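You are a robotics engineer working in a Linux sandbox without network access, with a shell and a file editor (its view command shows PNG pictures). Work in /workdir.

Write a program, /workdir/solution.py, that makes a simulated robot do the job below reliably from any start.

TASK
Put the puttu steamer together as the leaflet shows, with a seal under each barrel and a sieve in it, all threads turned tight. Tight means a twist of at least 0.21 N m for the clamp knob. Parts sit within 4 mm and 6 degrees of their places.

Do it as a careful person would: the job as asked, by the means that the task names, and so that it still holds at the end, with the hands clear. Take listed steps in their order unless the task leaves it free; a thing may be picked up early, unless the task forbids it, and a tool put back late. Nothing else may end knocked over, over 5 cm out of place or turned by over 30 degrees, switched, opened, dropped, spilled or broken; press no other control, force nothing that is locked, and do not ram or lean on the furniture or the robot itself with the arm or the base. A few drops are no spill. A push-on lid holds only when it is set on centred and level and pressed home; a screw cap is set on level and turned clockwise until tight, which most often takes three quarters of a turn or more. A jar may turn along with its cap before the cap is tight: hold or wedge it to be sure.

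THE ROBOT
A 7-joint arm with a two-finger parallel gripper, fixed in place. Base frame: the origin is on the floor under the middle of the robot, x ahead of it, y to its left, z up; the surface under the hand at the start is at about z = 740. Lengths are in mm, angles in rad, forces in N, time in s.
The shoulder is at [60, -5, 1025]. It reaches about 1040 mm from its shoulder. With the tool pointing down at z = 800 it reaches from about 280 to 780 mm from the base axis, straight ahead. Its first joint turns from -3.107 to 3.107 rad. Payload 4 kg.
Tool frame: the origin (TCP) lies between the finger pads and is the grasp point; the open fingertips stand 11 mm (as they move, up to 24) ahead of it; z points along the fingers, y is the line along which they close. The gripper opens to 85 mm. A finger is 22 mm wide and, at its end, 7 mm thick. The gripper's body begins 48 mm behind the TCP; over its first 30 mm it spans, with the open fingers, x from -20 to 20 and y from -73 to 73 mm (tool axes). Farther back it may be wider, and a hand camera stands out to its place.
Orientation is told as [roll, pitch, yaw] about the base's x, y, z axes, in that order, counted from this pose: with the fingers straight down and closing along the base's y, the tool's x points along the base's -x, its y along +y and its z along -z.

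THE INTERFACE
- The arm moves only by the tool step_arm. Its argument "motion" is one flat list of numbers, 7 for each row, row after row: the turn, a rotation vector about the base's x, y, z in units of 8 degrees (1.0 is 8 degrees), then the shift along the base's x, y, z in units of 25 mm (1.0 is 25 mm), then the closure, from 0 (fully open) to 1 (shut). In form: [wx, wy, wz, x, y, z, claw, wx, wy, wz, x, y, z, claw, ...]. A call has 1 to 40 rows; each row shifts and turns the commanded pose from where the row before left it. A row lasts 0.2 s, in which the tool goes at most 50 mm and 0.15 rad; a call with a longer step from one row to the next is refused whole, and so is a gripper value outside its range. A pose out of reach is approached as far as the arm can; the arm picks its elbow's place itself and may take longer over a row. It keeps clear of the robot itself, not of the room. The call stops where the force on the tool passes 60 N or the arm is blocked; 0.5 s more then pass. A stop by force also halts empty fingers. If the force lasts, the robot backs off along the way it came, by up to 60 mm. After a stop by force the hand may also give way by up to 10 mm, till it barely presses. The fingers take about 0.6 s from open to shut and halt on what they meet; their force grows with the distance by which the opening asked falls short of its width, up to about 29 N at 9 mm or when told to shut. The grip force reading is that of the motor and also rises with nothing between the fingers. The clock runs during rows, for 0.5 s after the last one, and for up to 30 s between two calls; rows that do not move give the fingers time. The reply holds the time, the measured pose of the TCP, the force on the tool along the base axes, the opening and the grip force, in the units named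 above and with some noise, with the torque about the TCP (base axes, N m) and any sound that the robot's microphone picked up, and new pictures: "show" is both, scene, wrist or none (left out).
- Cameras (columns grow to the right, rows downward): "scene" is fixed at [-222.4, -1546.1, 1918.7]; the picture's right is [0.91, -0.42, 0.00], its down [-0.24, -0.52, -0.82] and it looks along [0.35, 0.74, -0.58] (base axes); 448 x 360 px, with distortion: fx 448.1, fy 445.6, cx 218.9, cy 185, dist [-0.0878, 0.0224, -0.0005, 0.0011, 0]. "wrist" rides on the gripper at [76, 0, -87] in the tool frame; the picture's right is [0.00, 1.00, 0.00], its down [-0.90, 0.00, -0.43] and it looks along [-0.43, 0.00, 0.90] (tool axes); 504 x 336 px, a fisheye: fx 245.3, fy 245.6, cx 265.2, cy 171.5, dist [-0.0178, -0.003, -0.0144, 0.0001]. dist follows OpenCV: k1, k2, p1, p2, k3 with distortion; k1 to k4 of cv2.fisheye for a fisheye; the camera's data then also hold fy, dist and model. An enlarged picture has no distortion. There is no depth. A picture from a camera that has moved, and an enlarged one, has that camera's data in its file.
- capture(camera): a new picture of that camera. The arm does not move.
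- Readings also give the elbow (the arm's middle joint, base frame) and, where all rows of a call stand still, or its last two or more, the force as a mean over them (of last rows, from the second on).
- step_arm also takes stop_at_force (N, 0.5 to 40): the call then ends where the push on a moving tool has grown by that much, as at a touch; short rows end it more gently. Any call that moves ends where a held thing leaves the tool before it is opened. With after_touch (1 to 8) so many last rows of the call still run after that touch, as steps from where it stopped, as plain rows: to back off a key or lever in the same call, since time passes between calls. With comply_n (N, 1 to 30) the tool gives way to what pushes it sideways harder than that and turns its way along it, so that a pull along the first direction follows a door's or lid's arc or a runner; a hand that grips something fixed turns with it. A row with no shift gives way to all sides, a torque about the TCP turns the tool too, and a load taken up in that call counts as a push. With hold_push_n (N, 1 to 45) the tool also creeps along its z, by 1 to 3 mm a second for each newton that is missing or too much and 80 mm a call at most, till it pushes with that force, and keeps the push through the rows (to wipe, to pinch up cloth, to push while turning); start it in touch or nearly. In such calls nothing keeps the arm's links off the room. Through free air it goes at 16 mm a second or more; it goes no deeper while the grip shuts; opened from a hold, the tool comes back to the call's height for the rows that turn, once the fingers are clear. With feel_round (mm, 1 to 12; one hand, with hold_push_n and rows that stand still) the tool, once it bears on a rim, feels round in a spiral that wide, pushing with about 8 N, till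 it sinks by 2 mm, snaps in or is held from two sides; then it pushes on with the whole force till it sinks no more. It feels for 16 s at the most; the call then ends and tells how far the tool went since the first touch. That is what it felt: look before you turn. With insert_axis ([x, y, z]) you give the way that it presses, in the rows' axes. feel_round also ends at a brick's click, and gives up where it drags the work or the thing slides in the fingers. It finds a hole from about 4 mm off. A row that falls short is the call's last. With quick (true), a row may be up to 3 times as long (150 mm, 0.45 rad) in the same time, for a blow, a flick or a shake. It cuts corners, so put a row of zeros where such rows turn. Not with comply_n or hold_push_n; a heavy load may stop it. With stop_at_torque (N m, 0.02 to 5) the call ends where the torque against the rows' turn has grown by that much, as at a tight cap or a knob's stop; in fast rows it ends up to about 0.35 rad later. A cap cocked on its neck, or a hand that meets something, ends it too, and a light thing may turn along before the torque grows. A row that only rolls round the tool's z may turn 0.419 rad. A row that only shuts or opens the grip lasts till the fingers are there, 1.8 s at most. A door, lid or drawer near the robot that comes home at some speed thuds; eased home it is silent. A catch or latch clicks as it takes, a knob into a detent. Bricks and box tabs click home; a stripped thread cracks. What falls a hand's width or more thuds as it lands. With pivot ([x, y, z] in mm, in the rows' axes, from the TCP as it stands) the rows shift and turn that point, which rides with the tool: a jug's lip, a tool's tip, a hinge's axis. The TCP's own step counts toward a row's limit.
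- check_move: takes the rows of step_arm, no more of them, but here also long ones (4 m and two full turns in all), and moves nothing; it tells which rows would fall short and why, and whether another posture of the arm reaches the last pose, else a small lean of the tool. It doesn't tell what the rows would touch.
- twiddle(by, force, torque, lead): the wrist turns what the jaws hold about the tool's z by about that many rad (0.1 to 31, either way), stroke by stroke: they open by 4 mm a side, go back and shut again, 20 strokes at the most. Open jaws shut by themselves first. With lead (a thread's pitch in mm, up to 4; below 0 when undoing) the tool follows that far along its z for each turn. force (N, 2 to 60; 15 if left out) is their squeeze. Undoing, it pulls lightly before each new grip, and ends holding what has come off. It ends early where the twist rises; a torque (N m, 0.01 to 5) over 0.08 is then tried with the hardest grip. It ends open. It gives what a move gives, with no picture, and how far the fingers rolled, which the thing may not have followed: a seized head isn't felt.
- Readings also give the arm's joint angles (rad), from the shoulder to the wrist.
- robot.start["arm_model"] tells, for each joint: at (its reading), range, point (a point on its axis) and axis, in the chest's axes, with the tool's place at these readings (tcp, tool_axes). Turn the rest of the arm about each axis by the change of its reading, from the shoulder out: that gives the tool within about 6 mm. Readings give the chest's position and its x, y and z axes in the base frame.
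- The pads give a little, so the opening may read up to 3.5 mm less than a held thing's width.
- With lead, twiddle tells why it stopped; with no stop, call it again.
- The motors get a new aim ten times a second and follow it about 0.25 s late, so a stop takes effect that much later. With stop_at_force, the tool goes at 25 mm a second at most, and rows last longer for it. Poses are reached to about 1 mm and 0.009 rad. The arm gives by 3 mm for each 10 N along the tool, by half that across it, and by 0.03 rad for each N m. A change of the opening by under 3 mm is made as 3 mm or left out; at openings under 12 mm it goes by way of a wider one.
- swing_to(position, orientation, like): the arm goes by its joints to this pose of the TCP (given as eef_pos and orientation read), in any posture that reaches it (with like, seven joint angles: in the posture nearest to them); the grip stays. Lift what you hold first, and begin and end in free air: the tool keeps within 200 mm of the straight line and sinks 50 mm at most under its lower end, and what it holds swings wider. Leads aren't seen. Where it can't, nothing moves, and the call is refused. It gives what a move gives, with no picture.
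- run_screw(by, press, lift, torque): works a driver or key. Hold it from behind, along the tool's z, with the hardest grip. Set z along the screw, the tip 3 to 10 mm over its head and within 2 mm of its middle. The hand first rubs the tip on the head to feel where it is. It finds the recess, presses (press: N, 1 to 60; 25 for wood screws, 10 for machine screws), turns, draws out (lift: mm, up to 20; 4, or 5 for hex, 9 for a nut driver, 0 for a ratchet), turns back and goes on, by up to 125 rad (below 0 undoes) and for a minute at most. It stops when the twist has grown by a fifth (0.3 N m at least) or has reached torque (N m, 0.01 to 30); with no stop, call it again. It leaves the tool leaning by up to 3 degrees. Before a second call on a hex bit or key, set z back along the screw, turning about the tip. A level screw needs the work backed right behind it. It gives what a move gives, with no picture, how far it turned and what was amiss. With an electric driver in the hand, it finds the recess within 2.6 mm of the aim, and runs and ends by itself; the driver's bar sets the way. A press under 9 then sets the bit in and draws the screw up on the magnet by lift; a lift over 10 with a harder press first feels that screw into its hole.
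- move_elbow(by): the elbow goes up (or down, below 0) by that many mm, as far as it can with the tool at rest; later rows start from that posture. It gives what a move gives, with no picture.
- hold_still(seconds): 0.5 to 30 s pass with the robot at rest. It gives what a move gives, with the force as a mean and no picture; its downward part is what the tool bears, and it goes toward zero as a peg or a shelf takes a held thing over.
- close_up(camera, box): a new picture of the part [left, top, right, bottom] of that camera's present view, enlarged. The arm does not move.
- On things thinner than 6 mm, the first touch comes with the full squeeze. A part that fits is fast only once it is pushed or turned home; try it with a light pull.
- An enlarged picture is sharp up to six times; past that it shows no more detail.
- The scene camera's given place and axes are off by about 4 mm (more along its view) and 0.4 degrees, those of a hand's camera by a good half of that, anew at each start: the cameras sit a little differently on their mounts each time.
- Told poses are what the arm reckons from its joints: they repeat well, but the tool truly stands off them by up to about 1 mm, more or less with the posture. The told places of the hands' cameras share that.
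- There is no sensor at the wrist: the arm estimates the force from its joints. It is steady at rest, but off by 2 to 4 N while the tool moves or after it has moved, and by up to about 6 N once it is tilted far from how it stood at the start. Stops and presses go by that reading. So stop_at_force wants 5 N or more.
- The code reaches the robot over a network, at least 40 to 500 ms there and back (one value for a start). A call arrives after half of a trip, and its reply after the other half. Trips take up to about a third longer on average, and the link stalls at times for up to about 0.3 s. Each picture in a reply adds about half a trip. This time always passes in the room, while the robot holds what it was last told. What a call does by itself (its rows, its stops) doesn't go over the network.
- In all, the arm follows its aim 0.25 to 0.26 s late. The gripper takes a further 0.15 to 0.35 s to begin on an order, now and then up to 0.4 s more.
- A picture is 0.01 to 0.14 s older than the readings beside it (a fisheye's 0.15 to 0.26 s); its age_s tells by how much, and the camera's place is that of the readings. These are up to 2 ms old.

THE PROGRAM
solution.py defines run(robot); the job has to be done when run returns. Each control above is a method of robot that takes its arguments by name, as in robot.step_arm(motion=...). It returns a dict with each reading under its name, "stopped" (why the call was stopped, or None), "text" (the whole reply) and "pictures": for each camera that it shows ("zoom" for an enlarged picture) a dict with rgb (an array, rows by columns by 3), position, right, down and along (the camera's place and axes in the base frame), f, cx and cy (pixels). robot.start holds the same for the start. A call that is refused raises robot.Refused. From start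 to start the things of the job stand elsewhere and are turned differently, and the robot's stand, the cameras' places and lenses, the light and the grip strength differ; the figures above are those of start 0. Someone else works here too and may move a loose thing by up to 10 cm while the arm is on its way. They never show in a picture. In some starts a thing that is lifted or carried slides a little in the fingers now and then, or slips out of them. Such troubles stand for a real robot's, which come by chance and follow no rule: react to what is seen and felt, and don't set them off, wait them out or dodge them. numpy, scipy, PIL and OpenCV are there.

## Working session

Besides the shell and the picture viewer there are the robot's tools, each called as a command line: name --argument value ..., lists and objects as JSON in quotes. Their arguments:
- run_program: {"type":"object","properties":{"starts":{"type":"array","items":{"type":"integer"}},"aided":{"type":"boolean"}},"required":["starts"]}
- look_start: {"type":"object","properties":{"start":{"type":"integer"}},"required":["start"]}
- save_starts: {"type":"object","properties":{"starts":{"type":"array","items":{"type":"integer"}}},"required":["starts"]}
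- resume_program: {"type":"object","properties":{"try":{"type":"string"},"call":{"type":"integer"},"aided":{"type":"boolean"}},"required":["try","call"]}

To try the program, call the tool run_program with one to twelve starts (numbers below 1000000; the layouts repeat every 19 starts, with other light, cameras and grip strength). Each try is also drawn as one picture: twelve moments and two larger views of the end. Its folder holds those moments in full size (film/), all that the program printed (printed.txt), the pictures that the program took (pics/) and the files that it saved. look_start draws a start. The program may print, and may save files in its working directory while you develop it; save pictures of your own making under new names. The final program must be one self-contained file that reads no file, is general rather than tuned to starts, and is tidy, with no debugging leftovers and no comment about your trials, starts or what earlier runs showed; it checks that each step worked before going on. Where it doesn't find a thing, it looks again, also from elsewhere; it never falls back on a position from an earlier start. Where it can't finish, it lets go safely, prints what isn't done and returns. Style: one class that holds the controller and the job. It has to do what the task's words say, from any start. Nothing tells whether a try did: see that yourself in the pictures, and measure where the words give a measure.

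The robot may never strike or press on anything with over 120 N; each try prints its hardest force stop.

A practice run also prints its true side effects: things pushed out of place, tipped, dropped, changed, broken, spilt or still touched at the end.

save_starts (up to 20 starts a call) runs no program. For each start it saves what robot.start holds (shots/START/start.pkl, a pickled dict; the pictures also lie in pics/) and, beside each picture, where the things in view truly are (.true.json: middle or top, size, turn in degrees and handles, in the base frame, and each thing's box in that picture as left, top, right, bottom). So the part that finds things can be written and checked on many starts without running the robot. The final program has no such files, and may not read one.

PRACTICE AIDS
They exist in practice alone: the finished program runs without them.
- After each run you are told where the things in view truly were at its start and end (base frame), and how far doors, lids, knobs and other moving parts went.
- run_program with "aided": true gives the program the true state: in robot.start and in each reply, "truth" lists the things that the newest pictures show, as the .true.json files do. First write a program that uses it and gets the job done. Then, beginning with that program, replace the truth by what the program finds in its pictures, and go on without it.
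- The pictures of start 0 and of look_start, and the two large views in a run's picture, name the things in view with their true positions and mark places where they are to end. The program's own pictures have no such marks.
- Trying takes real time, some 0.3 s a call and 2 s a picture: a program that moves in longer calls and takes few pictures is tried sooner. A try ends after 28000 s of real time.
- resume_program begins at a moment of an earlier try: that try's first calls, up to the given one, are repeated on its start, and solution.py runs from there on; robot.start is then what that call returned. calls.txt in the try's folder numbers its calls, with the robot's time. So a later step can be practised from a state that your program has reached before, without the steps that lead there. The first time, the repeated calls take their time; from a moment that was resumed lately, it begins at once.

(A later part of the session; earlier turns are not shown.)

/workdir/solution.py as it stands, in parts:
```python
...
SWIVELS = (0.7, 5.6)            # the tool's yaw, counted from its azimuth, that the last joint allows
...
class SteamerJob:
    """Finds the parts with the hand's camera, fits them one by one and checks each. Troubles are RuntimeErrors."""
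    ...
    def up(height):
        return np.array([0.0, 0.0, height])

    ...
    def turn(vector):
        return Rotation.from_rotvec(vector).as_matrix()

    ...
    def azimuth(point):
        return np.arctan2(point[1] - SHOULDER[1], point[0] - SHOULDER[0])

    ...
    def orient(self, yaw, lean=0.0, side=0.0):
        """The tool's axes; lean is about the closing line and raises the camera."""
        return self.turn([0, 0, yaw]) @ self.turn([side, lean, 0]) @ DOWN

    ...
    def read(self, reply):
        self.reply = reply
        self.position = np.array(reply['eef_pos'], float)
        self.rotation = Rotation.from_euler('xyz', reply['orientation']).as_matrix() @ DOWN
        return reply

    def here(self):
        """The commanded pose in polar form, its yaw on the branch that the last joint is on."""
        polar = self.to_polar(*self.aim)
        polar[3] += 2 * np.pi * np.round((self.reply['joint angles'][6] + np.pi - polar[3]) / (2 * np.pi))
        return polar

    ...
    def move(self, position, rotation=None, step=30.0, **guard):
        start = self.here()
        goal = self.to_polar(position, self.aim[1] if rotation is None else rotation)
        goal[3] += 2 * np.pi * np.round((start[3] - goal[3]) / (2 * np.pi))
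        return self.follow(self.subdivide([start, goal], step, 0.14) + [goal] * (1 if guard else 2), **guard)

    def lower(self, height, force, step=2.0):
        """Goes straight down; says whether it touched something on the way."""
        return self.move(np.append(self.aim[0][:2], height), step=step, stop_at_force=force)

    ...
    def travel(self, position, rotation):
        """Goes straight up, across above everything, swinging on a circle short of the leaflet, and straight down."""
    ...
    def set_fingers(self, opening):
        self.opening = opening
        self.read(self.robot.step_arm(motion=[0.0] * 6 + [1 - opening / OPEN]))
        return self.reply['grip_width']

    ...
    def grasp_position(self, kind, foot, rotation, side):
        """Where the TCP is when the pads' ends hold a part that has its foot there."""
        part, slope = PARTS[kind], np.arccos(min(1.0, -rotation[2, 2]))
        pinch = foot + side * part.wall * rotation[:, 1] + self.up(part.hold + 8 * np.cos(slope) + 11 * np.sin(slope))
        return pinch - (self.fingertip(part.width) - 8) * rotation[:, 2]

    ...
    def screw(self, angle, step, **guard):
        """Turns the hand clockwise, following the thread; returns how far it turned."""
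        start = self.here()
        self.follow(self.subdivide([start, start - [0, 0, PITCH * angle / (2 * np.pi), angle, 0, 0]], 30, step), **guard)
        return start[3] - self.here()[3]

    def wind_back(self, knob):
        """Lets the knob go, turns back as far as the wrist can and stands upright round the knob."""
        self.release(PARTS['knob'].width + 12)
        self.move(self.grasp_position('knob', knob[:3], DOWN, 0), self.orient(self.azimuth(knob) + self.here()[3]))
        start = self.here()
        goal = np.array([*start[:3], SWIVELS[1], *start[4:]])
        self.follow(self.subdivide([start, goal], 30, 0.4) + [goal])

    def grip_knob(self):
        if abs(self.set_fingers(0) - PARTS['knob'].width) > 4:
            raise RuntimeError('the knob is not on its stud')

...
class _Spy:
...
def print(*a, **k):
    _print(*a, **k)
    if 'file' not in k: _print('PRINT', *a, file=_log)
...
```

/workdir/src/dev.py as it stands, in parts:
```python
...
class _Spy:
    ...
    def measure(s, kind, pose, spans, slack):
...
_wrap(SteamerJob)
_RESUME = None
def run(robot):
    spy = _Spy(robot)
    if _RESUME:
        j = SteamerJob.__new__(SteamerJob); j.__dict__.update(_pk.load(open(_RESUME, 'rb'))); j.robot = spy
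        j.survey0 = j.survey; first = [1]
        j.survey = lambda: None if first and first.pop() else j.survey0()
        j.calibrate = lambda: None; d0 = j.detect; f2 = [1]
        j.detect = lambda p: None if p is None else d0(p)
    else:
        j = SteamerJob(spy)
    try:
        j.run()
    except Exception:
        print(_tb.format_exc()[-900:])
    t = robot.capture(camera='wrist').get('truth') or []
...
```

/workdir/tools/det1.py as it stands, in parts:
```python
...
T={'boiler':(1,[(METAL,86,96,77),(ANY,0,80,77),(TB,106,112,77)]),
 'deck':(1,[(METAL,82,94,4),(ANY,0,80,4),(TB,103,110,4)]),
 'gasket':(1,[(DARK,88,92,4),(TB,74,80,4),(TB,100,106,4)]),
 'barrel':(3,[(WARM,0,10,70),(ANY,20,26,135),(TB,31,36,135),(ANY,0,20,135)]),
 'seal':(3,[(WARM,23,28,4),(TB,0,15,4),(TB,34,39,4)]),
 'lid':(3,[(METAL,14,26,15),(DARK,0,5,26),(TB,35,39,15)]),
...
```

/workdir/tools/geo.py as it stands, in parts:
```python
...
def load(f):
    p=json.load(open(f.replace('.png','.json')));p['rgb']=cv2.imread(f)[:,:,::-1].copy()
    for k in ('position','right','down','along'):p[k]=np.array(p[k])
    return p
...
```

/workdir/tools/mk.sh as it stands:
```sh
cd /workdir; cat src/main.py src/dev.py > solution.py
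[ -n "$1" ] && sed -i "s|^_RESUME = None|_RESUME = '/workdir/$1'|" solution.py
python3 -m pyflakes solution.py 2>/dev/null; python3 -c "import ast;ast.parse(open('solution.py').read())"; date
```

```bash
cd /workdir; awk '/FIT 029_turn_to/,0' runs/020_start4/log.txt | sed -e "s/\['mean force.*//" -e "s/\['stopped in row/[stop/" | cut -c1-150 | head -90
```

```text
FIT 029_turn_to_knob #215 share 0.54 at [434.68 -68.66 831.59] d [-0.12  1.03  0.  ] [0. 0. 0.] 
  #216 t529.5 rows3  p[434.4, -68.8, 886.2] F[0.6, 2.4, 0.8] T0.06 w41.9 j7 2.126 
  #217 t531.6 rows7 {'stop_at_force': 9} p[434.2, -68.6, 859.7] F[0.1, 0.7, 2.6] T0.0 w41.9 j7 2.087 
  #218 t532.7 rows2  p[434.7, -68.3, 859.9] F[-0.2, 0.1, 3.0] T-0.04 w41.9 j7 1.967 
  #231 t549.2 rows1  p[434.4, -68.3, 859.8] F[0.0, 0.1, 3.3] T-0.03 w29.7 j7 1.969 
  #238 t557.7 rows3 {'stop_at_torque': 0.2} p[434.6, -68.2, 859.8] F[0.7, -0.1, 1.2] T0.08 w29.7 j7 1.838 [stop 3: the torque grew by the amount asked
  #251 t573.2 rows1  p[434.7, -68.2, 859.8] F[0.9, 0.8, 2.6] T0.18 w29.7 j7 1.777 
  #264 t589.0 rows1  p[434.7, -68.2, 859.8] F[0.8, 0.8, 2.7] T0.16 w42.2 j7 1.775 
turn_to 0.14 [('rest', np.float64(-0.04), np.float64(0.0)), (0.16, 0.13), (0.24, 0.2)] after 0.21
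  #277 t606.4 rows11  p[605.2, -168.3, 907.4] F[0.3, 1.0, 2.0] T0.1 w42.2 j7 2.22 
FIT 030_turn_to_knob #278 share 0.55 at [ 605.4  -168.35  829.97] d [ 0.14 -0.03  0.  ] [0. 0. 0.] err [0.4  0.65 0.97]
  #279 t608.1 rows3  p[605.5, -167.9, 883.4] F[-0.6, 1.0, 0.7] T0.01 w42.2 j7 2.21 
  #280 t610.2 rows7 {'stop_at_force': 9} p[605.5, -168.1, 857.6] F[-0.7, 0.8, 2.3] T0.09 w42.2 j7 2.197 
  #281 t611.3 rows2  p[606.1, -167.8, 857.7] F[0.5, 1.3, 1.3] T0.09 w42.2 j7 2.068 
  #294 t627.7 rows1  p[605.6, -168.3, 857.7] F[0.3, 0.7, 1.6] T0.1 w30.0 j7 2.07 
  #301 t636.4 rows3 {'stop_at_torque': 0.2} p[605.7, -168.3, 857.6] F[1.6, 0.9, 2.3] T0.04 w30.0 j7 1.81 
  #306 t642.5 rows3 {'stop_at_torque': 0.2} p[605.8, -168.3, 857.5] F[1.8, 0.8, 2.4] T0.13 w30.0 j7 1.553 
  #311 t648.7 rows3 {'stop_at_torque': 0.2} p[605.9, -168.3, 857.5] F[1.3, -0.5, 1.3] T0.19 w30.0 j7 1.295 
  #324 t664.5 rows3 {'stop_at_torque': 0.2} p[605.9, -168.4, 857.5] F[3.6, -2.4, 2.0] T0.19 w30.0 j7 1.038 
  #329 t670.7 rows3 {'stop_at_torque': 0.2} p[605.9, -168.5, 857.5] F[3.9, -1.4, 1.9] T0.16 w30.0 j7 0.782 
  #334 t676.8 rows3 {'stop_at_torque': 0.2} p[605.8, -168.6, 857.4] F[3.2, -1.7, 3.0] T0.14 w30.0 j7 0.527 
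  #339 t683.1 rows3 {'stop_at_torque': 0.2} p[605.7, -168.6, 857.4] F[4.8, -2.7, 1.4] T0.27 w30.0 j7 0.274 
  #352 t699.0 rows1  p[605.1, -167.9, 857.7] F[0.7, 0.4, 2.3] T0.2 w41.6 j7 0.267 
turn_to 0.14 [('rest', np.float64(0.07), np.float64(0.03)), (0.3, -0.05), (0.6, 0.03), (0.9, 0.12), (1.2, 0.11), (1.5, 0.09), (1.8, 0.05), (2.1, 0.23)
  #365 t719.4 rows26  p[606.1, 28.0, 910.3] F[1.1, 2.1, 2.8] T0.18 w41.6 j7 2.168 
FIT 031_turn_to_knob #366 share 0.54 at [605.39  29.65 832.1 ] d [-0.46  1.58  0.  ] [0. 0. 0.] 
  #367 t721.0 rows3  p[605.1, 29.6, 886.2] F[0.3, 0.8, 2.4] T0.07 w41.6 j7 2.15 
  #368 t723.1 rows7 {'stop_at_force': 9} p[605.2, 29.5, 859.4] F[2.1, 1.0, 2.2] T0.13 w41.6 j7 2.136 
  #369 t724.2 rows2  p[605.0, 29.9, 859.6] F[0.7, 0.4, 2.2] T-0.09 w41.6 j7 2.012 
  #382 t740.1 rows1  p[605.1, 29.7, 859.6] F[0.7, 0.3, 2.3] T-0.08 w30.0 j7 2.014 
  #389 t748.5 rows3 {'stop_at_torque': 0.2} p[605.2, 29.9, 859.6] F[0.6, 0.4, 1.1] T0.1 w30.0 j7 1.897 [stop 3: the torque grew by the amount asked; t
  #402 t764.4 rows1  p[605.2, 29.9, 859.6] F[0.4, -0.1, 1.2] T0.12 w41.6 j7 1.899 
turn_to 0.14 [('rest', np.float64(-0.09), np.float64(0.0)), (0.13, 0.22)] after 0.2
PRINT lap [array([0.24, 0.2 ]), array([2.1 , 0.23]), array([0.13, 0.22])]
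  #415 t782.2 rows12  p[435.1, -68.6, 909.1] F[1.2, 0.0, 1.9] T0.02 w41.6 j7 2.182 
FIT 032_turn_to_knob #416 share 0.55 at [434.39 -68.17 831.59] d [-0.28  0.49  0.  ] [0. 0. 0.] 
  #417 t783.9 rows3  p[434.0, -67.3, 885.3] F[-0.3, 0.7, 1.4] T0.08 w41.6 j7 2.147 
  #418 t786.0 rows7 {'stop_at_force': 9} p[434.7, -67.6, 859.7] F[-0.2, 0.8, 0.8] T0.09 w41.6 j7 2.11 
  #419 t787.1 rows2  p[434.5, -68.1, 859.5] F[0.2, -0.1, 1.5] T0.15 w41.6 j7 1.995 
  #432 t803.5 rows1  p[434.5, -68.3, 859.5] F[-0.5, -0.7, 1.7] T0.18 w29.7 j7 1.997 
  #439 t812.1 rows3 {'stop_at_torque': 0.2} p[434.7, -68.2, 859.4] F[0.3, 0.9, 2.1] T0.12 w29.7 j7 1.751 
  #444 t818.2 rows3 {'stop_at_torque': 0.2} p[434.9, -68.2, 859.4] F[-0.3, 0.9, 1.0] T0.21 w29.7 j7 1.506 
  #449 t824.3 rows3 {'stop_at_torque': 0.2} p[435.2, -68.3, 859.1] F[2.2, -1.7, 2.1] T0.03 w29.7 j7 1.257 
  #454 t830.4 rows3 {'stop_at_torque': 0.2} p[435.4, -68.3, 859.0] F[3.6, -0.1, 1.0] T0.01 w29.7 j7 1.012 
  #459 t836.6 rows3 {'stop_at_torque': 0.2} p[435.5, -68.5, 859.0] F[4.6, -1.1, 1.0] T0.15 w29.7 j7 0.764 
  #464 t842.7 rows3 {'stop_at_torque': 0.2} p[435.5, -68.6, 858.9] F[2.8, -2.6, 2.8] T0.18 w29.7 j7 0.518 
  #469 t848.9 rows3 {'stop_at_torque': 0.2} p[435.5, -68.7, 858.9] F[1.8, -2.8, 1.3] T0.1 w29.7 j7 0.271 
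  #474 t855.4 rows3 {'stop_at_torque': 0.2} p[435.4, -68.7, 858.8] F[2.1, -1.6, 1.3] T0.02 w29.7 j7 0.019 
  #479 t861.6 rows3 {'stop_at_torque': 0.2} p[435.2, -68.6, 858.8] F[1.3, -2.5, 0.5] T0.17 w29.7 j7 -0.23 
  #484 t867.7 rows3 {'stop_at_torque': 0.2} p[435.1, -68.7, 858.7] F[1.7, -2.2, 1.9] T0.08 w29.7 j7 -0.482 
  #489 t873.8 rows3 {'stop_at_torque': 0.2} p[434.8, -68.6, 858.6] F[2.6, -1.7, 2.8] T0.09 w29.7 j7 -0.73 
  #494 t880.7 rows3 {'stop_at_torque': 0.2} p[434.6, -68.0, 858.9] F[0.9, 0.9, 0.1] T0.08 w29.7 j7 -0.976 
  #499 t886.8 rows3 {'stop_at_torque': 0.2} p[434.3, -67.8, 858.8] F[-0.5, 1.7, -1.8] T0.16 w29.7 j7 -1.215 
  #504 t893.2 rows3 {'stop_at_torque': 0.2} p[434.1, -67.4, 858.9] F[-1.3, 1.7, 3.2] T-0.09 w29.7 j7 -1.398 [stop 3: the torque grew by the amount ask
  #509 t899.3 rows3 {'stop_at_torque': 0.2} p[433.9, -67.7, 858.9] F[-0.1, -0.5, 1.5] T-0.3 w29.7 j7 -1.484 [stop 3: the torque grew by the amount ask
  #514 t905.1 rows3 {'stop_at_torque': 0.2} p[433.9, -67.4, 858.8] F[0.3, 0.8, 1.5] T-0.17 w29.7 j7 -1.484 [stop 2: the torque grew by the amount aske
  #519 t910.9 rows3 {'stop_at_torque': 0.2} p[433.8, -67.4, 858.8] F[-0.3, 2.9, 2.1] T-0.12 w29.7 j7 -1.485 [stop 2: the torque grew by the amount ask
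  #524 t916.8 rows3 {'stop_at_torque': 0.2} p[433.6, -67.1, 858.7] F[0.1, -0.5, 0.6] T-0.07 w29.7 j7 -1.492 [stop 2: the torque grew by the amount ask
  #529 t922.5 rows3 {'stop_at_torque': 0.2} p[433.4, -66.5, 858.6] F[-0.5, 0.6, 0.7] T-0.2 w29.7 j7 -1.494 [stop 2: the torque grew by the amount aske
  #534 t928.4 rows3 {'stop_at_torque': 0.2} p[433.1, -66.4, 858.6] F[-0.8, -0.9, 2.5] T-0.13 w29.7 j7 -1.499 [stop 2: the torque grew by the amount as
  #539 t934.2 rows3 {'stop_at_torque': 0.2} p[432.9, -65.9, 858.5] F[-0.4, 1.7, 2.5] T-0.14 w29.7 j7 -1.508 [stop 2: the torque grew by the amount ask
  #544 t940.0 rows3 {'stop_at_torque': 0.2} p[432.7, -65.7, 858.5] F[1.3, 0.7, 0.6] T-0.17 w29.7 j7 -1.511 [stop 2: the torque grew by the amount aske
  #549 t946.0 rows3 {'stop_at_torque': 0.2} p[432.8, -65.2, 858.4] F[-0.7, 0.2, 1.9] T-0.15 w29.7 j7 -1.515 [stop 2: the torque grew by the amount ask
  #554 t951.8 rows3 {'stop_at_torque': 0.2} p[432.7, -64.9, 858.1] F[0.6, 1.1, 3.4] T-0.09 w29.7 j7 -1.527 [stop 2: the torque grew by the amount aske
  #559 t957.6 rows3 {'stop_at_torque': 0.2} p[432.5, -64.8, 858.0] F[-0.2, 0.0, 0.9] T-0.14 w29.7 j7 -1.536 [stop 2: the torque grew by the amount ask
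  #564 t963.5 rows3 {'stop_at_torque': 0.2} p[432.2, -64.7, 858.0] F[-0.4, 0.4, 2.0] T-0.03 w29.7 j7 -1.534 [stop 2: the torque grew by the amount ask
  #569 t969.3 rows3 {'stop_at_torque': 0.2} p[432.2, -63.9, 858.0] F[1.7, 1.9, 1.5] T-0.13 w29.7 j7 -1.532 [stop 2: the torque grew by the amount aske
  #574 t975.2 rows3 {'stop_at_torque': 0.2} p[432.0, -63.8, 857.9] F[-1.9, 1.3, 3.2] T-0.08 w29.7 j7 -1.536 [stop 2: the torque grew by the amount ask
  #579 t981.0 rows3 {'stop_at_torque': 0.2} p[431.9, -63.5, 857.9] F[-0.7, 2.1, 1.8] T-0.23 w29.7 j7 -1.548 [stop 2: the torque grew by the amount ask
  #584 t986.9 rows3 {'stop_at_torque': 0.2} p[431.8, -63.6, 858.0] F[-0.4, 2.3, 1.9] T-0.14 w29.7 j7 -1.56 [stop 2: the torque grew by the amount aske
  #589 t992.7 rows3 {'stop_at_torque': 0.2} p[431.5, -64.0, 858.0] F[1.0, 0.5, 0.0] T-0.3 w29.7 j7 -1.557 [stop 2: the torque grew by the amount asked
  #594 t998.5 rows3 {'stop_at_torque': 0.2} p[431.0, -64.1, 857.7] F[-1.0, -0.5, -0.1] T-0.17 w29.7 j7 -1.564 [stop 2: the torque grew by the amount a
  #599 t1004.3 rows3 {'stop_at_torque': 0.2} p[430.6, -64.1, 857.7] F[-1.8, 1.2, 2.0] T-0.23 w29.7 j7 -1.569 [stop 2: the torque grew by the amount as
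  #604 t1010.2 rows3 {'stop_at_torque': 0.2} p[430.9, -63.2, 857.8] F[0.1, 1.7, 0.4] T-0.23 w29.0 j7 -1.574 [stop 2: the torque grew by the amount ask
  #609 t1016.0 rows3 {'stop_at_torque': 0.2} p[430.2, -63.9, 857.8] F[-0.1, 0.7, 1.2] T-0.01 w29.0 j7 -1.58 [stop 2: the torque grew by the amount ask
  #614 t1021.8 rows3 {'stop_at_torque': 0.2} p[429.4, -63.1, 857.7] F[-1.4, -0.9, 2.4] T-0.09 w28.4 j7 -1.599 [stop 2: the torque grew by the amount a
  #619 t1028.0 rows3 {'stop_at_torque': 0.2} p[427.8, -63.4, 857.8] F[-4.6, 0.0, 1.7] T0.16 w8.9 j7 -1.855 
  #624 t1035.1 rows1  p[430.2, -62.3, 856.6] F[0.1, 1.6, 1.4] T0.07 w42.2 j7 -1.85 
  #625 t1036.5 rows3  p[436.6, -67.2, 857.8] F[0.2, 0.5, 0.5] T0.05 w42.2 j7 -1.88 
  #626 t1041.2 rows14  p[436.6, -67.3, 858.1] F[1.3, 1.0, 1.8] T0.09 w42.2 j7 1.457 
  #627 t1042.3 rows2  p[436.6, -67.3, 857.8] F[1.0, -0.4, 0.4] T0.04 w42.2 j7 1.326 
  #640 t1058.1 rows1  p[436.6, -67.4, 857.8] F[1.1, -0.2, 0.3] T0.03 w0.0 j7 1.326 
PRINT Traceback (most recent call last):
  File "solution.py", line 1036, in run
    j.run()
    ~~~~~^^
  File "solution.py", line 951, in run
    self.tighten()
    ~~~~~~~~~~~~^^
  File "solution.py", line 1013, in f
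```

```bash
cd /workdir; ls runs/020_start4/*.pkl; cat > src/exp1.py <<'EOF'

def run(robot):
    spy = _Spy(robot)
    s = SteamerJob.__new__(SteamerJob); s.__dict__.update(_pk.load(open(_RESUME, 'rb'))); s.robot = spy
    def tr(k):
        t = robot.capture(camera='wrist')['truth']
        kk = [x for x in t if 'knob' in x['name'] and np.hypot(*(np.array(x['centre'][:2]) - k[:2])) < 12]
        if not kk:
            t = t + robot.capture(camera='scene')['truth']
            kk = [x for x in t if 'knob' in x['name'] and np.hypot(*(np.array(x['centre'][:2]) - k[:2])) < 12]
        d = [x for x in t if 'deck' in x['name']]
        return [(x['centre'][2], x['yaw']) for x in kk[:1]], [(*x['centre'], x['yaw']) for x in d[:1]]
    def yaw():
        p = robot.capture(camera='wrist')['pictures']['wrist']; return np.arctan2(p['right'][1], p['right'][0])
    def rd(n): return np.array([s.read(robot.hold_still(seconds=0.5))['torque'][2] for _ in range(n)])
    for knob in s.fitted['knob']:
        knob[2] = 829
        s.opening = 42
        rotation = s.orient(s.azimuth(knob) + SWIVELS[1])
        position = s.grasp_position('knob', knob[:3], rotation, 0)
        s.travel(position + s.up(50), rotation); s.move(position + s.up(26), rotation); s.lower(position[2], 9, step=5)
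        s.grip_knob(); total = 0; hits = 0; print('KNOB', knob[:2], tr(knob))
        while total < 12 and hits < 3:
            if s.here()[3] < SWIVELS[0] + .3: s.wind_back(knob); s.grip_knob(); print('wb')
            total += s.screw(0.25, 0.125); a = rd(3)
            line = f'{total:.2f} {a.mean():.2f} {tr(knob)}'
            if a.mean() > 0.27:
                b = rd(12); y0 = yaw(); s.set_fingers(42); c = rd(12); y1 = yaw(); s.grip_knob()
                line += f' closed {b.reshape(3,4).mean(1)} open {c.reshape(3,4).mean(1)} sd {c.std():.2f} dyaw {1000*(y1-y0):.1f}'
                hits += b.mean() - c.mean() > 0.15
            print(line)
        s.set_fingers(42)
EOF
bash tools/mk.sh runs/020_start4/state213.pkl; cat src/exp1.py >> solution.py
```

```text
runs/020_start4/state113.pkl
runs/020_start4/state163.pkl
runs/020_start4/state213.pkl
runs/020_start4/state47.pkl
runs/020_start4/state63.pkl
runs/020_start4/survey16.pkl
runs/020_start4/survey30.pkl
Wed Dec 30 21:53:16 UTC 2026
```

resume_program --try "runs/020_start4" --call 213 --aided true

```text
start 4: the program crashed; ended at 774 s after 223 calls; force stops 0; side effects: none; picture: runs/021_start4/film.png
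truly, at the start (base frame, mm): boiler gasket middle [577.0, -329.0, 744.0], turned 172.0 degrees; nozzle deck middle [560.0, 191.0, 755.0], turned -91.0 degrees; vent weight middle [371.0, 212.0, 756.0], turned 160.0 degrees; nozzle seal middle [369.0, 137.0, 744.0], turned 163.0 degrees; puttu barrel middle [479.0, 375.0, 808.0], turned -70.0 degrees; barrel sieve middle [537.0, -533.0, 792.0], turned -80.0 degrees; barrel lid middle [381.0, -296.0, 756.0], turned 68.0 degrees; nozzle seal middle [388.0, 290.0, 744.0], turned 167.0 degrees; puttu barrel middle [593.0, 441.0, 808.0], turned 10.0 degrees; barrel sieve middle [452.0, -609.0, 792.0], turned -9.0 degrees; barrel lid middle [602.0, -628.0, 756.0], turned 87.0 degrees; nozzle seal middle [373.0, 449.0, 744.0], turned -66.0 degrees; puttu barrel middle [763.0, 327.0, 808.0], turned 39.0 degrees; barrel sieve middle [672.0, -494.0, 792.0], turned 45.0 degrees; barrel lid middle [371.0, -626.0, 756.0], turned 82.0 degrees; clamp knob middle [345.0, -464.0, 751.0], turned -9.0 degrees
truly, at the end (base frame, mm): boiler gasket middle [547.0, -100.0, 820.0], turned -135.0 degrees; nozzle deck middle [534.0, -97.0, 839.0], turned -107.0 degrees; vent weight middle [371.0, 212.0, 756.0], turned 160.0 degrees; nozzle seal middle [369.0, 137.0, 744.0], turned 163.0 degrees; puttu barrel middle [479.0, 375.0, 808.0], turned -70.0 degrees; barrel sieve middle [537.0, -533.0, 792.0], turned -80.0 degrees; barrel lid middle [381.0, -296.0, 756.0], turned 68.0 degrees; nozzle seal middle [388.0, 290.0, 744.0], turned 167.0 degrees; puttu barrel middle [593.0, 441.0, 808.0], turned 10.0 degrees; barrel sieve middle [452.0, -609.0, 792.0], turned -9.0 degrees; barrel lid middle [602.0, -628.0, 756.0], turned 87.0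 degrees; nozzle seal middle [373.0, 449.0, 744.0], turned -66.0 degrees; puttu barrel middle [763.0, 327.0, 808.0], turned 39.0 degrees; barrel sieve middle [672.0, -494.0, 792.0], turned 45.0 degrees; barrel lid middle [371.0, -626.0, 756.0], turned 82.0 degrees; clamp knob middle [572.0, -212.0, 840.0], turned -138.0 degrees
KNOB [434.79 -69.69] ([(840.0, -32.0)], [(536.0, -70.0, 839.0, -90.0)])
0.25 0.22 ([(840.0, -46.0)], [(536.0, -70.0, 839.0, -90.0)])
0.50 0.05 ([(840.0, -60.0)], [(536.0, -70.0, 839.0, -90.0)])
0.75 0.15 ([(840.0, -74.0)], [(536.0, -70.0, 839.0, -90.0)])
1.00 0.08 ([(840.0, -89.0)], [(536.0, -70.0, 839.0, -90.0)])
1.25 0.06 ([], [(536.0, -70.0, 839.0, -90.0)])
1.50 0.03 ([], [(536.0, -70.0, 839.0, -90.0)])
1.75 0.06 ([], [(536.0, -70.0, 839.0, -90.0)])
2.00 0.12 ([(840.0, -146.0)], [(536.0, -70.0, 839.0, -90.0)])
2.25 0.19 ([(840.0, -161.0)], [(536.0, -70.0, 839.0, -90.0)])
2.50 0.08 ([(840.0, -175.0)], [(536.0, -70.0, 839.0, -90.0)])
2.75 0.02 ([(840.0, 171.0)], [(536.0, -70.0, 839.0, -90.0)])
3.00 0.00 ([(840.0, 157.0)], [(536.0, -70.0, 839.0, -90.0)])
3.25 0.05 ([(840.0, 142.0)], [(536.0, -70.0, 839.0, -90.0)])
3.50 0.10 ([(840.0, 128.0)], [(536.0, -70.0, 839.0, -90.0)])
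3.75 0.13 ([(840.0, 114.0)], [(536.0, -70.0, 839.0, -90.0)])
4.00 -0.00 ([(840.0, 99.0)], [(536.0, -70.0, 839.0, -90.0)])
4.25 0.10 ([(840.0, 85.0)], [(535.0, -71.0, 839.0, -90.0)])
4.50 0.11 ([(839.0, 70.0)], [(535.0, -71.0, 839.0, -90.0)])
4.75 0.19 ([(839.0, 58.0)], [(535.0, -71.0, 839.0, -90.0)])
wb
4.98 0.28 ([(839.0, 46.0)], [(535.0, -71.0, 839.0, -91.0)]) closed [0.27 0.17 0.03] open [-0.03 -0.03 -0.04] sd 0.00 dyaw -8.8
5.24 0.33 ([(839.0, 39.0)], [(535.0, -79.0, 839.0, -97.0)]) closed [0.34 0.24 0.28] open [0.14 0.14 0.13] sd 0.00 dyaw 0.0
5.48 0.08 ([(839.0, 39.0)], [(535.0, -79.0, 839.0, -97.0)])
5.73 0.16 ([(839.0, 38.0)], [(535.0, -79.0, 839.0, -97.0)])
5.99 0.45 ([], [(535.0, -96.0, 839.0, -108.0)]) closed [0.43 0.39 0.36] open [0.14 0.14 0.13] sd 0.00 dyaw -8.3
Traceback (most recent call last):
  File "solution.py", line 1062, in run
    s.grip_knob(); total = 0; hits = 0; print('KNOB', knob[:2], tr(knob))
    ~~~~~~~~~~~^^
  File "solution.py", line 849, in grip_knob
    raise RuntimeError('the knob is not on its stud')
RuntimeError: the knob is not on its stud
```

```bash
cd /workdir; tail -32 runs/021_start4/log.txt | sed -e "s/\['mean force.*//" | cut -c1-150; ls runs/021_start4/pics | tail -12
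```

```text
  #21 t617.0 rows2  p[434.7, -69.1, 856.2] F[-1.9, 1.4, -2.3] T0.23 w30.0 j7 -1.382 
PRINT 4.25 0.10 ([(840.0, 85.0)], [(535.0, -71.0, 839.0, -90.0)])
  #22 t622.1 rows2  p[434.6, -69.5, 856.2] F[0.6, 0.3, -3.0] T0.26 w30.0 j7 -1.592 
PRINT 4.50 0.11 ([(839.0, 70.0)], [(535.0, -71.0, 839.0, -90.0)])
  #23 t627.2 rows2  p[434.6, -68.9, 856.4] F[-1.2, 2.2, -1.8] T0.45 w30.0 j7 -1.791 
PRINT 4.75 0.19 ([(839.0, 58.0)], [(535.0, -71.0, 839.0, -90.0)])
  #24 t633.2 rows1  p[434.8, -69.3, 857.3] F[0.7, 0.7, 2.7] T0.09 w41.6 j7 -1.801 
  #25 t634.5 rows3  p[435.5, -70.0, 857.3] F[0.7, 0.6, 2.3] T0.03 w41.6 j7 -1.799 
  #26 t639.0 rows13  p[435.0, -70.9, 857.6] F[-0.6, 1.7, 1.0] T0.17 w41.6 j7 1.393 
  #27 t640.5 rows1  p[435.1, -70.6, 857.7] F[-1.9, 0.9, 2.9] T0.12 w29.7 j7 1.391 
PRINT wb
  #28 t641.6 rows2  p[435.1, -70.0, 857.5] F[0.0, 2.1, 1.6] T0.69 w29.7 j7 1.187 
  #29 t661.8 rows1  p[435.0, -70.2, 857.3] F[-0.1, 1.4, 1.3] T-0.04 w41.9 j7 1.168 
  #30 t677.9 rows1  p[434.9, -70.2, 857.3] F[0.4, 2.3, 1.4] T0.06 w29.7 j7 1.169 
PRINT 4.98 0.28 ([(839.0, 46.0)], [(535.0, -71.0, 839.0, -91.0)]) closed [0.27 0.17 0.03] open [-0.03 -0.03 -0.04] sd 0.00 dyaw -8.8
  #31 t679.1 rows2  p[435.3, -68.2, 857.2] F[2.4, 2.2, 1.0] T0.52 w29.7 j7 0.953 
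  #32 t699.3 rows1  p[435.2, -70.0, 857.1] F[0.8, -0.3, 0.8] T0.14 w42.2 j7 0.944 
  #33 t715.9 rows1  p[435.2, -70.0, 857.1] F[0.1, -0.4, 0.7] T0.22 w29.7 j7 0.944 
PRINT 5.24 0.33 ([(839.0, 39.0)], [(535.0, -79.0, 839.0, -97.0)]) closed [0.34 0.24 0.28] open [0.14 0.14 0.13] sd 0.00 dyaw 0.0
  #34 t717.0 rows2  p[434.5, -70.1, 856.9] F[1.0, 1.5, 0.7] T0.36 w30.0 j7 0.737 
PRINT 5.48 0.08 ([(839.0, 39.0)], [(535.0, -79.0, 839.0, -97.0)])
  #35 t722.1 rows2  p[434.5, -69.5, 856.9] F[-3.2, 2.3, 1.4] T0.39 w29.0 j7 0.517 
PRINT 5.73 0.16 ([(839.0, 38.0)], [(535.0, -79.0, 839.0, -97.0)])
  #36 t727.1 rows2  p[436.3, -69.4, 857.1] F[2.3, 4.8, 1.9] T0.53 w29.0 j7 0.307 
  #37 t747.5 rows1  p[435.3, -70.7, 856.8] F[0.7, 1.6, 1.6] T0.13 w41.9 j7 0.295 
  #38 t763.6 rows1  p[435.3, -70.7, 856.9] F[0.9, 1.6, 1.9] T0.3 w29.0 j7 0.297 
PRINT 5.99 0.45 ([], [(535.0, -96.0, 839.0, -108.0)]) closed [0.43 0.39 0.36] open [0.14 0.14 0.13] sd 0.00 dyaw -8.3
  #39 t764.9 rows1  p[435.4, -70.7, 857.0] F[0.4, 1.2, 2.4] T0.16 w41.9 j7 0.298 
  #40 t768.6 rows15  p[604.4, -169.0, 906.7] F[0.4, 1.0, 0.4] T0.03 w41.9 j7 1.773 
  #41 t769.9 rows3  p[604.2, -169.4, 882.5] F[0.9, -0.4, 2.0] T0.11 w41.9 j7 1.782 
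  #42 t772.0 rows7 {'stop_at_force': 9} p[604.4, -169.2, 857.0] F[1.0, 0.1, 0.9] T0.22 w41.9 j7 1.761 
  #43 t773.8 rows1  p[604.4, -169.2, 857.1] F[0.8, 0.0, 1.0] T0.23 w0.0 j7 1.761 
438_wrist.json
438_wrist.png
443_wrist.json
443_wrist.png
448_wrist.json
448_wrist.png
449_scene.json
449_scene.png
462_wrist.json
462_wrist.png
476_wrist.json
476_wrist.png
```

```bash
cd /workdir; python3 - <<'EOF'
s=open('src/dev.py').read()
s=s.replace("""_RESUME = None
def run(robot):
    spy = _Spy(robot)
    if _RESUME:
        j = SteamerJob.__new__(SteamerJob); j.__dict__.update(_pk.load(open(_RESUME, 'rb'))); j.robot = spy
""","""_RESUME = None
def _state(robot):
    import glob
    best = None
    for f in glob.glob(_RESUME):
        d = _pk.load(open(f, 'rb'))
        e = np.abs(np.array(d['reply']['joint angles']) - robot.start['joint angles']).sum() + np.abs(d['position'] - robot.start['eef_pos']).sum()
        if best is None or e < best[0]: best = (e, f, d)
    print('resume', best[:2], file=_log)
    return best[2]
def run(robot):
    spy = _Spy(robot)
    if _RESUME:
        j = SteamerJob.__new__(SteamerJob); j.__dict__.update(_state(robot)); j.robot = spy
""")
open('src/dev.py','w').write(s)
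EOF
cat > src/exp1.py <<'EOF'

def run(robot):
    spy = _Spy(robot)
    s = SteamerJob.__new__(SteamerJob); s.__dict__.update(_state(robot)); s.robot = spy
    def tr(k):
        t = robot.capture(camera='wrist')['truth']
        kk = [x for x in t if 'knob' in x['name'] and np.hypot(*(np.array(x['centre'][:2]) - k[:2])) < 12]
        if not kk:
            t = t + robot.capture(camera='scene')['truth']
            kk = [x for x in t if 'knob' in x['name'] and np.hypot(*(np.array(x['centre'][:2]) - k[:2])) < 12]
        d = [x for x in t if 'deck' in x['name']]
        return (int(kk[0]['yaw']) if kk else None), (int(d[0]['yaw']) if d else None)
    def deck():
        t = robot.capture(camera='wrist')['truth'] + robot.capture(camera='scene')['truth']
        d = [x for x in t if 'deck' in x['name']][0]; return np.array(d['centre'], float), np.radians(d['yaw']), d['tilt']
    c0, a0, _ = deck()
    for lap in range(2):
      for k0 in s.fitted['knob']:
        c, a, tilt = deck(); knob = k0.copy(); knob[:3] = c + s.turn([0, 0, a - a0]) @ (k0[:3] - c0); knob[2] = 829
        s.opening = 42
        rotation = s.orient(s.azimuth(knob) + SWIVELS[1])
        position = s.grasp_position('knob', knob[:3], rotation, 0)
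        s.travel(position + s.up(50), rotation)
        knob[:2] = s.measure('knob', knob, [4, 4, 0, 0, 0, 0], [5, 5, 0, 0, 0, 0])[0][:2]
        position = s.grasp_position('knob', knob[:3], rotation, 0)
        s.move(position + s.up(26), rotation); s.lower(position[2], 9, step=5)
        s.grip_knob(); total = 0; hits = 0; T = []; print('KNOB', lap, c, tilt, s.reply['grip_force'], file=_log); out = []
        while total < 12 and hits < 4:
            if s.here()[3] < SWIVELS[0] + .1: s.wind_back(knob); s.grip_knob(); out.append('wb')
            total += s.screw(0.1, 0.1); t = s.reply['torque'][2]; T.append(t)
            hits += t > 0.36
            out.append(f'{t:.2f}' + (str(tr(knob)).replace(' ', '') if t > 0.25 or hits else ''))
        s.set_fingers(42)
        print('RES', len(T), 'free', np.round([np.mean(T[:-10]), np.std(T[:-10]), np.max(T[:-10])], 2) if len(T) > 12 else '', ' '.join(out[-14:]), 'open', s.reply['torque'][2], file=_log)
EOF
bash tools/mk.sh 'runs/020_start*/state2[12][35].pkl'; cat src/exp1.py >> solution.py; ls runs/020_start*/state2*
```

```text
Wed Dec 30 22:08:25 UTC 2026
runs/020_start10/state213.pkl
runs/020_start17/state225.pkl
runs/020_start2/state213.pkl
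runs/020_start4/state213.pkl
```

resume_program --try "runs/020_start4" --call 213 --aided true

```text
start 4: the program ran to its end; ended at 758 s after 240 calls; force stops 0; side effects: none; picture: runs/022_start4/film.png
truly, at the start (base frame, mm): boiler gasket middle [577.0, -329.0, 744.0], turned 172.0 degrees; nozzle deck middle [560.0, 191.0, 755.0], turned -91.0 degrees; vent weight middle [371.0, 212.0, 756.0], turned 160.0 degrees; nozzle seal middle [369.0, 137.0, 744.0], turned 163.0 degrees; puttu barrel middle [479.0, 375.0, 808.0], turned -70.0 degrees; barrel sieve middle [537.0, -533.0, 792.0], turned -80.0 degrees; barrel lid middle [381.0, -296.0, 756.0], turned 68.0 degrees; nozzle seal middle [388.0, 290.0, 744.0], turned 167.0 degrees; puttu barrel middle [593.0, 441.0, 808.0], turned 10.0 degrees; barrel sieve middle [452.0, -609.0, 792.0], turned -9.0 degrees; barrel lid middle [602.0, -628.0, 756.0], turned 87.0 degrees; nozzle seal middle [373.0, 449.0, 744.0], turned -66.0 degrees; puttu barrel middle [763.0, 327.0, 808.0], turned 39.0 degrees; barrel sieve middle [672.0, -494.0, 792.0], turned 45.0 degrees; barrel lid middle [371.0, -626.0, 756.0], turned 82.0 degrees; clamp knob middle [345.0, -464.0, 751.0], turned -9.0 degrees
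truly, at the end (base frame, mm): boiler gasket middle [550.0, -71.0, 819.0], turned -119.0 degrees; nozzle deck middle [536.0, -71.0, 839.0], turned -92.0 degrees; vent weight middle [371.0, 212.0, 756.0], turned 160.0 degrees; nozzle seal middle [369.0, 137.0, 744.0], turned 163.0 degrees; puttu barrel middle [479.0, 375.0, 808.0], turned -70.0 degrees; barrel sieve middle [537.0, -533.0, 792.0], turned -80.0 degrees; barrel lid middle [381.0, -296.0, 756.0], turned 68.0 degrees; nozzle seal middle [388.0, 290.0, 744.0], turned 167.0 degrees; puttu barrel middle [593.0, 441.0, 808.0], turned 10.0 degrees; barrel lid middle [602.0, -628.0, 756.0], turned 87.0 degrees; nozzle seal middle [373.0, 449.0, 744.0], turned -66.0 degrees; puttu barrel middle [763.0, 327.0, 808.0], turned 39.0 degrees; barrel sieve middle [672.0, -494.0, 792.0], turned 45.0 degrees; barrel lid middle [371.0, -626.0, 756.0], turned 82.0 degrees; clamp knob middle [604.0, -171.0, 840.0], turned -5.0 degrees; clamp knob middle [436.0, -67.0, 840.0], turned 53.0 degrees
```

resume_program --try "runs/020_start10" --call 213 --aided true

```text
start 10: the program ran to its end; ended at 726 s after 297 calls; force stops 0; side effects: none; picture: runs/023_start10/film.png
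truly, at the start (base frame, mm): boiler gasket middle [490.0, -371.0, 744.0], turned -94.0 degrees; nozzle deck middle [465.0, 158.0, 755.0], turned -89.0 degrees; vent weight middle [222.0, -229.0, 756.0], turned 80.0 degrees; nozzle seal middle [289.0, 67.0, 744.0], turned -17.0 degrees; puttu barrel middle [667.0, 352.0, 808.0], turned -179.0 degrees; barrel sieve middle [741.0, -438.0, 792.0], turned -82.0 degrees; barrel lid middle [334.0, -440.0, 756.0], turned 148.0 degrees; nozzle seal middle [267.0, 191.0, 744.0], turned -14.0 degrees; puttu barrel middle [399.0, 361.0, 808.0], turned 84.0 degrees; barrel sieve middle [654.0, -628.0, 792.0], turned 135.0 degrees; barrel lid middle [259.0, -648.0, 756.0], turned -20.0 degrees; nozzle seal middle [273.0, 316.0, 744.0], turned 13.0 degrees; puttu barrel middle [632.0, -20.0, 808.0], turned 122.0 degrees; barrel sieve middle [541.0, -561.0, 792.0], turned 54.0 degrees; barrel lid middle [378.0, -629.0, 756.0], turned -14.0 degrees; clamp knob middle [306.0, -541.0, 751.0], turned -67.0 degrees
truly, at the end (base frame, mm): boiler gasket middle [447.0, -127.0, 819.0], turned -113.0 degrees; nozzle deck middle [456.0, -115.0, 839.0], turned 143.0 degrees; vent weight middle [222.0, -229.0, 756.0], turned 80.0 degrees; nozzle seal middle [289.0, 67.0, 744.0], turned -17.0 degrees; barrel sieve middle [741.0, -438.0, 792.0], turned -82.0 degrees; barrel lid middle [334.0, -440.0, 756.0], turned 148.0 degrees; nozzle seal middle [267.0, 191.0, 744.0], turned -14.0 degrees; puttu barrel middle [399.0, 361.0, 808.0], turned 84.0 degrees; barrel sieve middle [654.0, -628.0, 792.0], turned 135.0 degrees; barrel lid middle [259.0, -648.0, 756.0], turned -20.0 degrees; nozzle seal middle [273.0, 316.0, 744.0], turned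 13.0 degrees; puttu barrel middle [632.0, -20.0, 808.0], turned 122.0 degrees; barrel sieve middle [541.0, -561.0, 792.0], turned 54.0 degrees; barrel lid middle [378.0, -629.0, 756.0], turned -14.0 degrees; clamp knob middle [493.0, -231.0, 840.0], turned -67.0 degrees; clamp knob middle [516.0, -34.0, 840.0], turned -63.0 degrees
```

```bash
cd /workdir; grep -hE "^(RES|KNOB|resume)" runs/022*/log.txt runs/023*/log.txt
```

```text
resume (np.float64(0.2009999999998181), '/workdir/runs/020_start4/state213.pkl')
KNOB 0 [536. -70. 839.] 0 41.5
RES 50 free [0.12 0.07 0.28] 0.16 0.10 0.10 0.16 0.27(88,-90) 0.35(82,-90) 0.29(76,-90) 0.35(71,-90) 0.43(65,-90) 0.44(60,-90) 0.49(59,-90) 0.29(59,-90) wb 0.45(54,-90) open 0.07
KNOB 0 [536. -71. 839.] 0 41.9
RES 41 free [0.15 0.06 0.31] 0.14 0.12 0.15 0.23 0.23 0.16 0.07 0.28(35,-91) 0.25 0.35(24,-91) 0.38(18,-91) 0.50(12,-91) 0.37(7,-91) 0.56(1,-91) open 0.03
KNOB 0 [536. -71. 839.] 0 42.0
RES 44 free [0.11 0.07 0.27] 0.17 0.12 0.06 0.13 0.07 0.08 -0.03 0.12 0.16 0.15 0.38(-153,-91) 0.41(-159,-91) 0.65(-161,-91) 0.43(-161,-91) open 0.02
KNOB 1 [536. -71. 839.] 0 42.1
RES 4 free  0.72(53,-91) 0.71(53,-91) 0.64(53,-92) 0.57(53,-92) open 0.13
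KNOB 1 [536. -71. 839.] 0 41.2
RES 4 free  0.55(1,-92) 0.49(1,-92) 0.60(-1,-92) 0.51(-5,-92) open 0.02
KNOB 1 [536. -71. 839.] 0 42.1
RES 4 free  0.60(None,-92) 0.42(None,-92) 0.47(None,-92) 0.54(None,-92) open 0.13
resume (np.float64(0.599999999999941), '/workdir/runs/020_start10/state213.pkl')
KNOB 0 [ 456. -108.  839.] 0 38.4
RES 51 free [0.07 0.07 0.21] 0.04 0.17 0.21 0.09 0.10 0.15 0.27(None,149) 0.25 0.20 0.46(None,149) 0.46(None,149) wb 0.48(None,149) 0.44(None,149) open 0.07
KNOB 0 [ 456. -107.  839.] 0 38.1
RES 55 free [0.16 0.09 0.49] 0.49(-54,149) 0.33(-55,149) 0.24(-55,149) 0.36(-55,149) 0.14(-56,149) 0.18(-56,148) 0.57(-57,148) wb 0.36(-56,149) 0.32(-56,149) 0.17(-56,149) 0.26(-56,149) 0.55(-57,149) 0.64(-61,149) open 0.0
KNOB 0 [ 456. -107.  839.] 0 38.6
RES 46 free [0.07 0.05 0.22] 0.01 0.06 0.01 0.06 0.05 0.00 0.04 0.10 0.41(-43,149) 0.37(-45,149) 0.09(-46,149) 0.18(-46,149) 0.40(-48,149) 0.51(-52,149) open -0.01
KNOB 1 [ 456. -107.  839.] 0 39.2
RES 8 free  0.61(None,145) 0.51(None,145) 0.32(None,145) 0.32(None,145) 0.29(None,145) 0.24(None,145) 0.48(None,145) 0.61(None,144) open 0.08
KNOB 1 [ 457. -114.  839.] 0 38.8
RES 6 free  0.47(-66,144) 0.39(-66,144) 0.48(-66,144) 0.25(-66,144) 0.23(-66,144) 0.38(-66,144) open -0.02
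KNOB 1 [ 457. -114.  839.] 0 38.8
RES 10 free  0.32(-57,144) 0.18 0.20 0.41(-59,143) 0.42(-59,143) 0.30(-59,143) 0.27(-60,143) 0.12(-60,143) 0.38(-60,143) 0.64(-63,143) open -0.06
```

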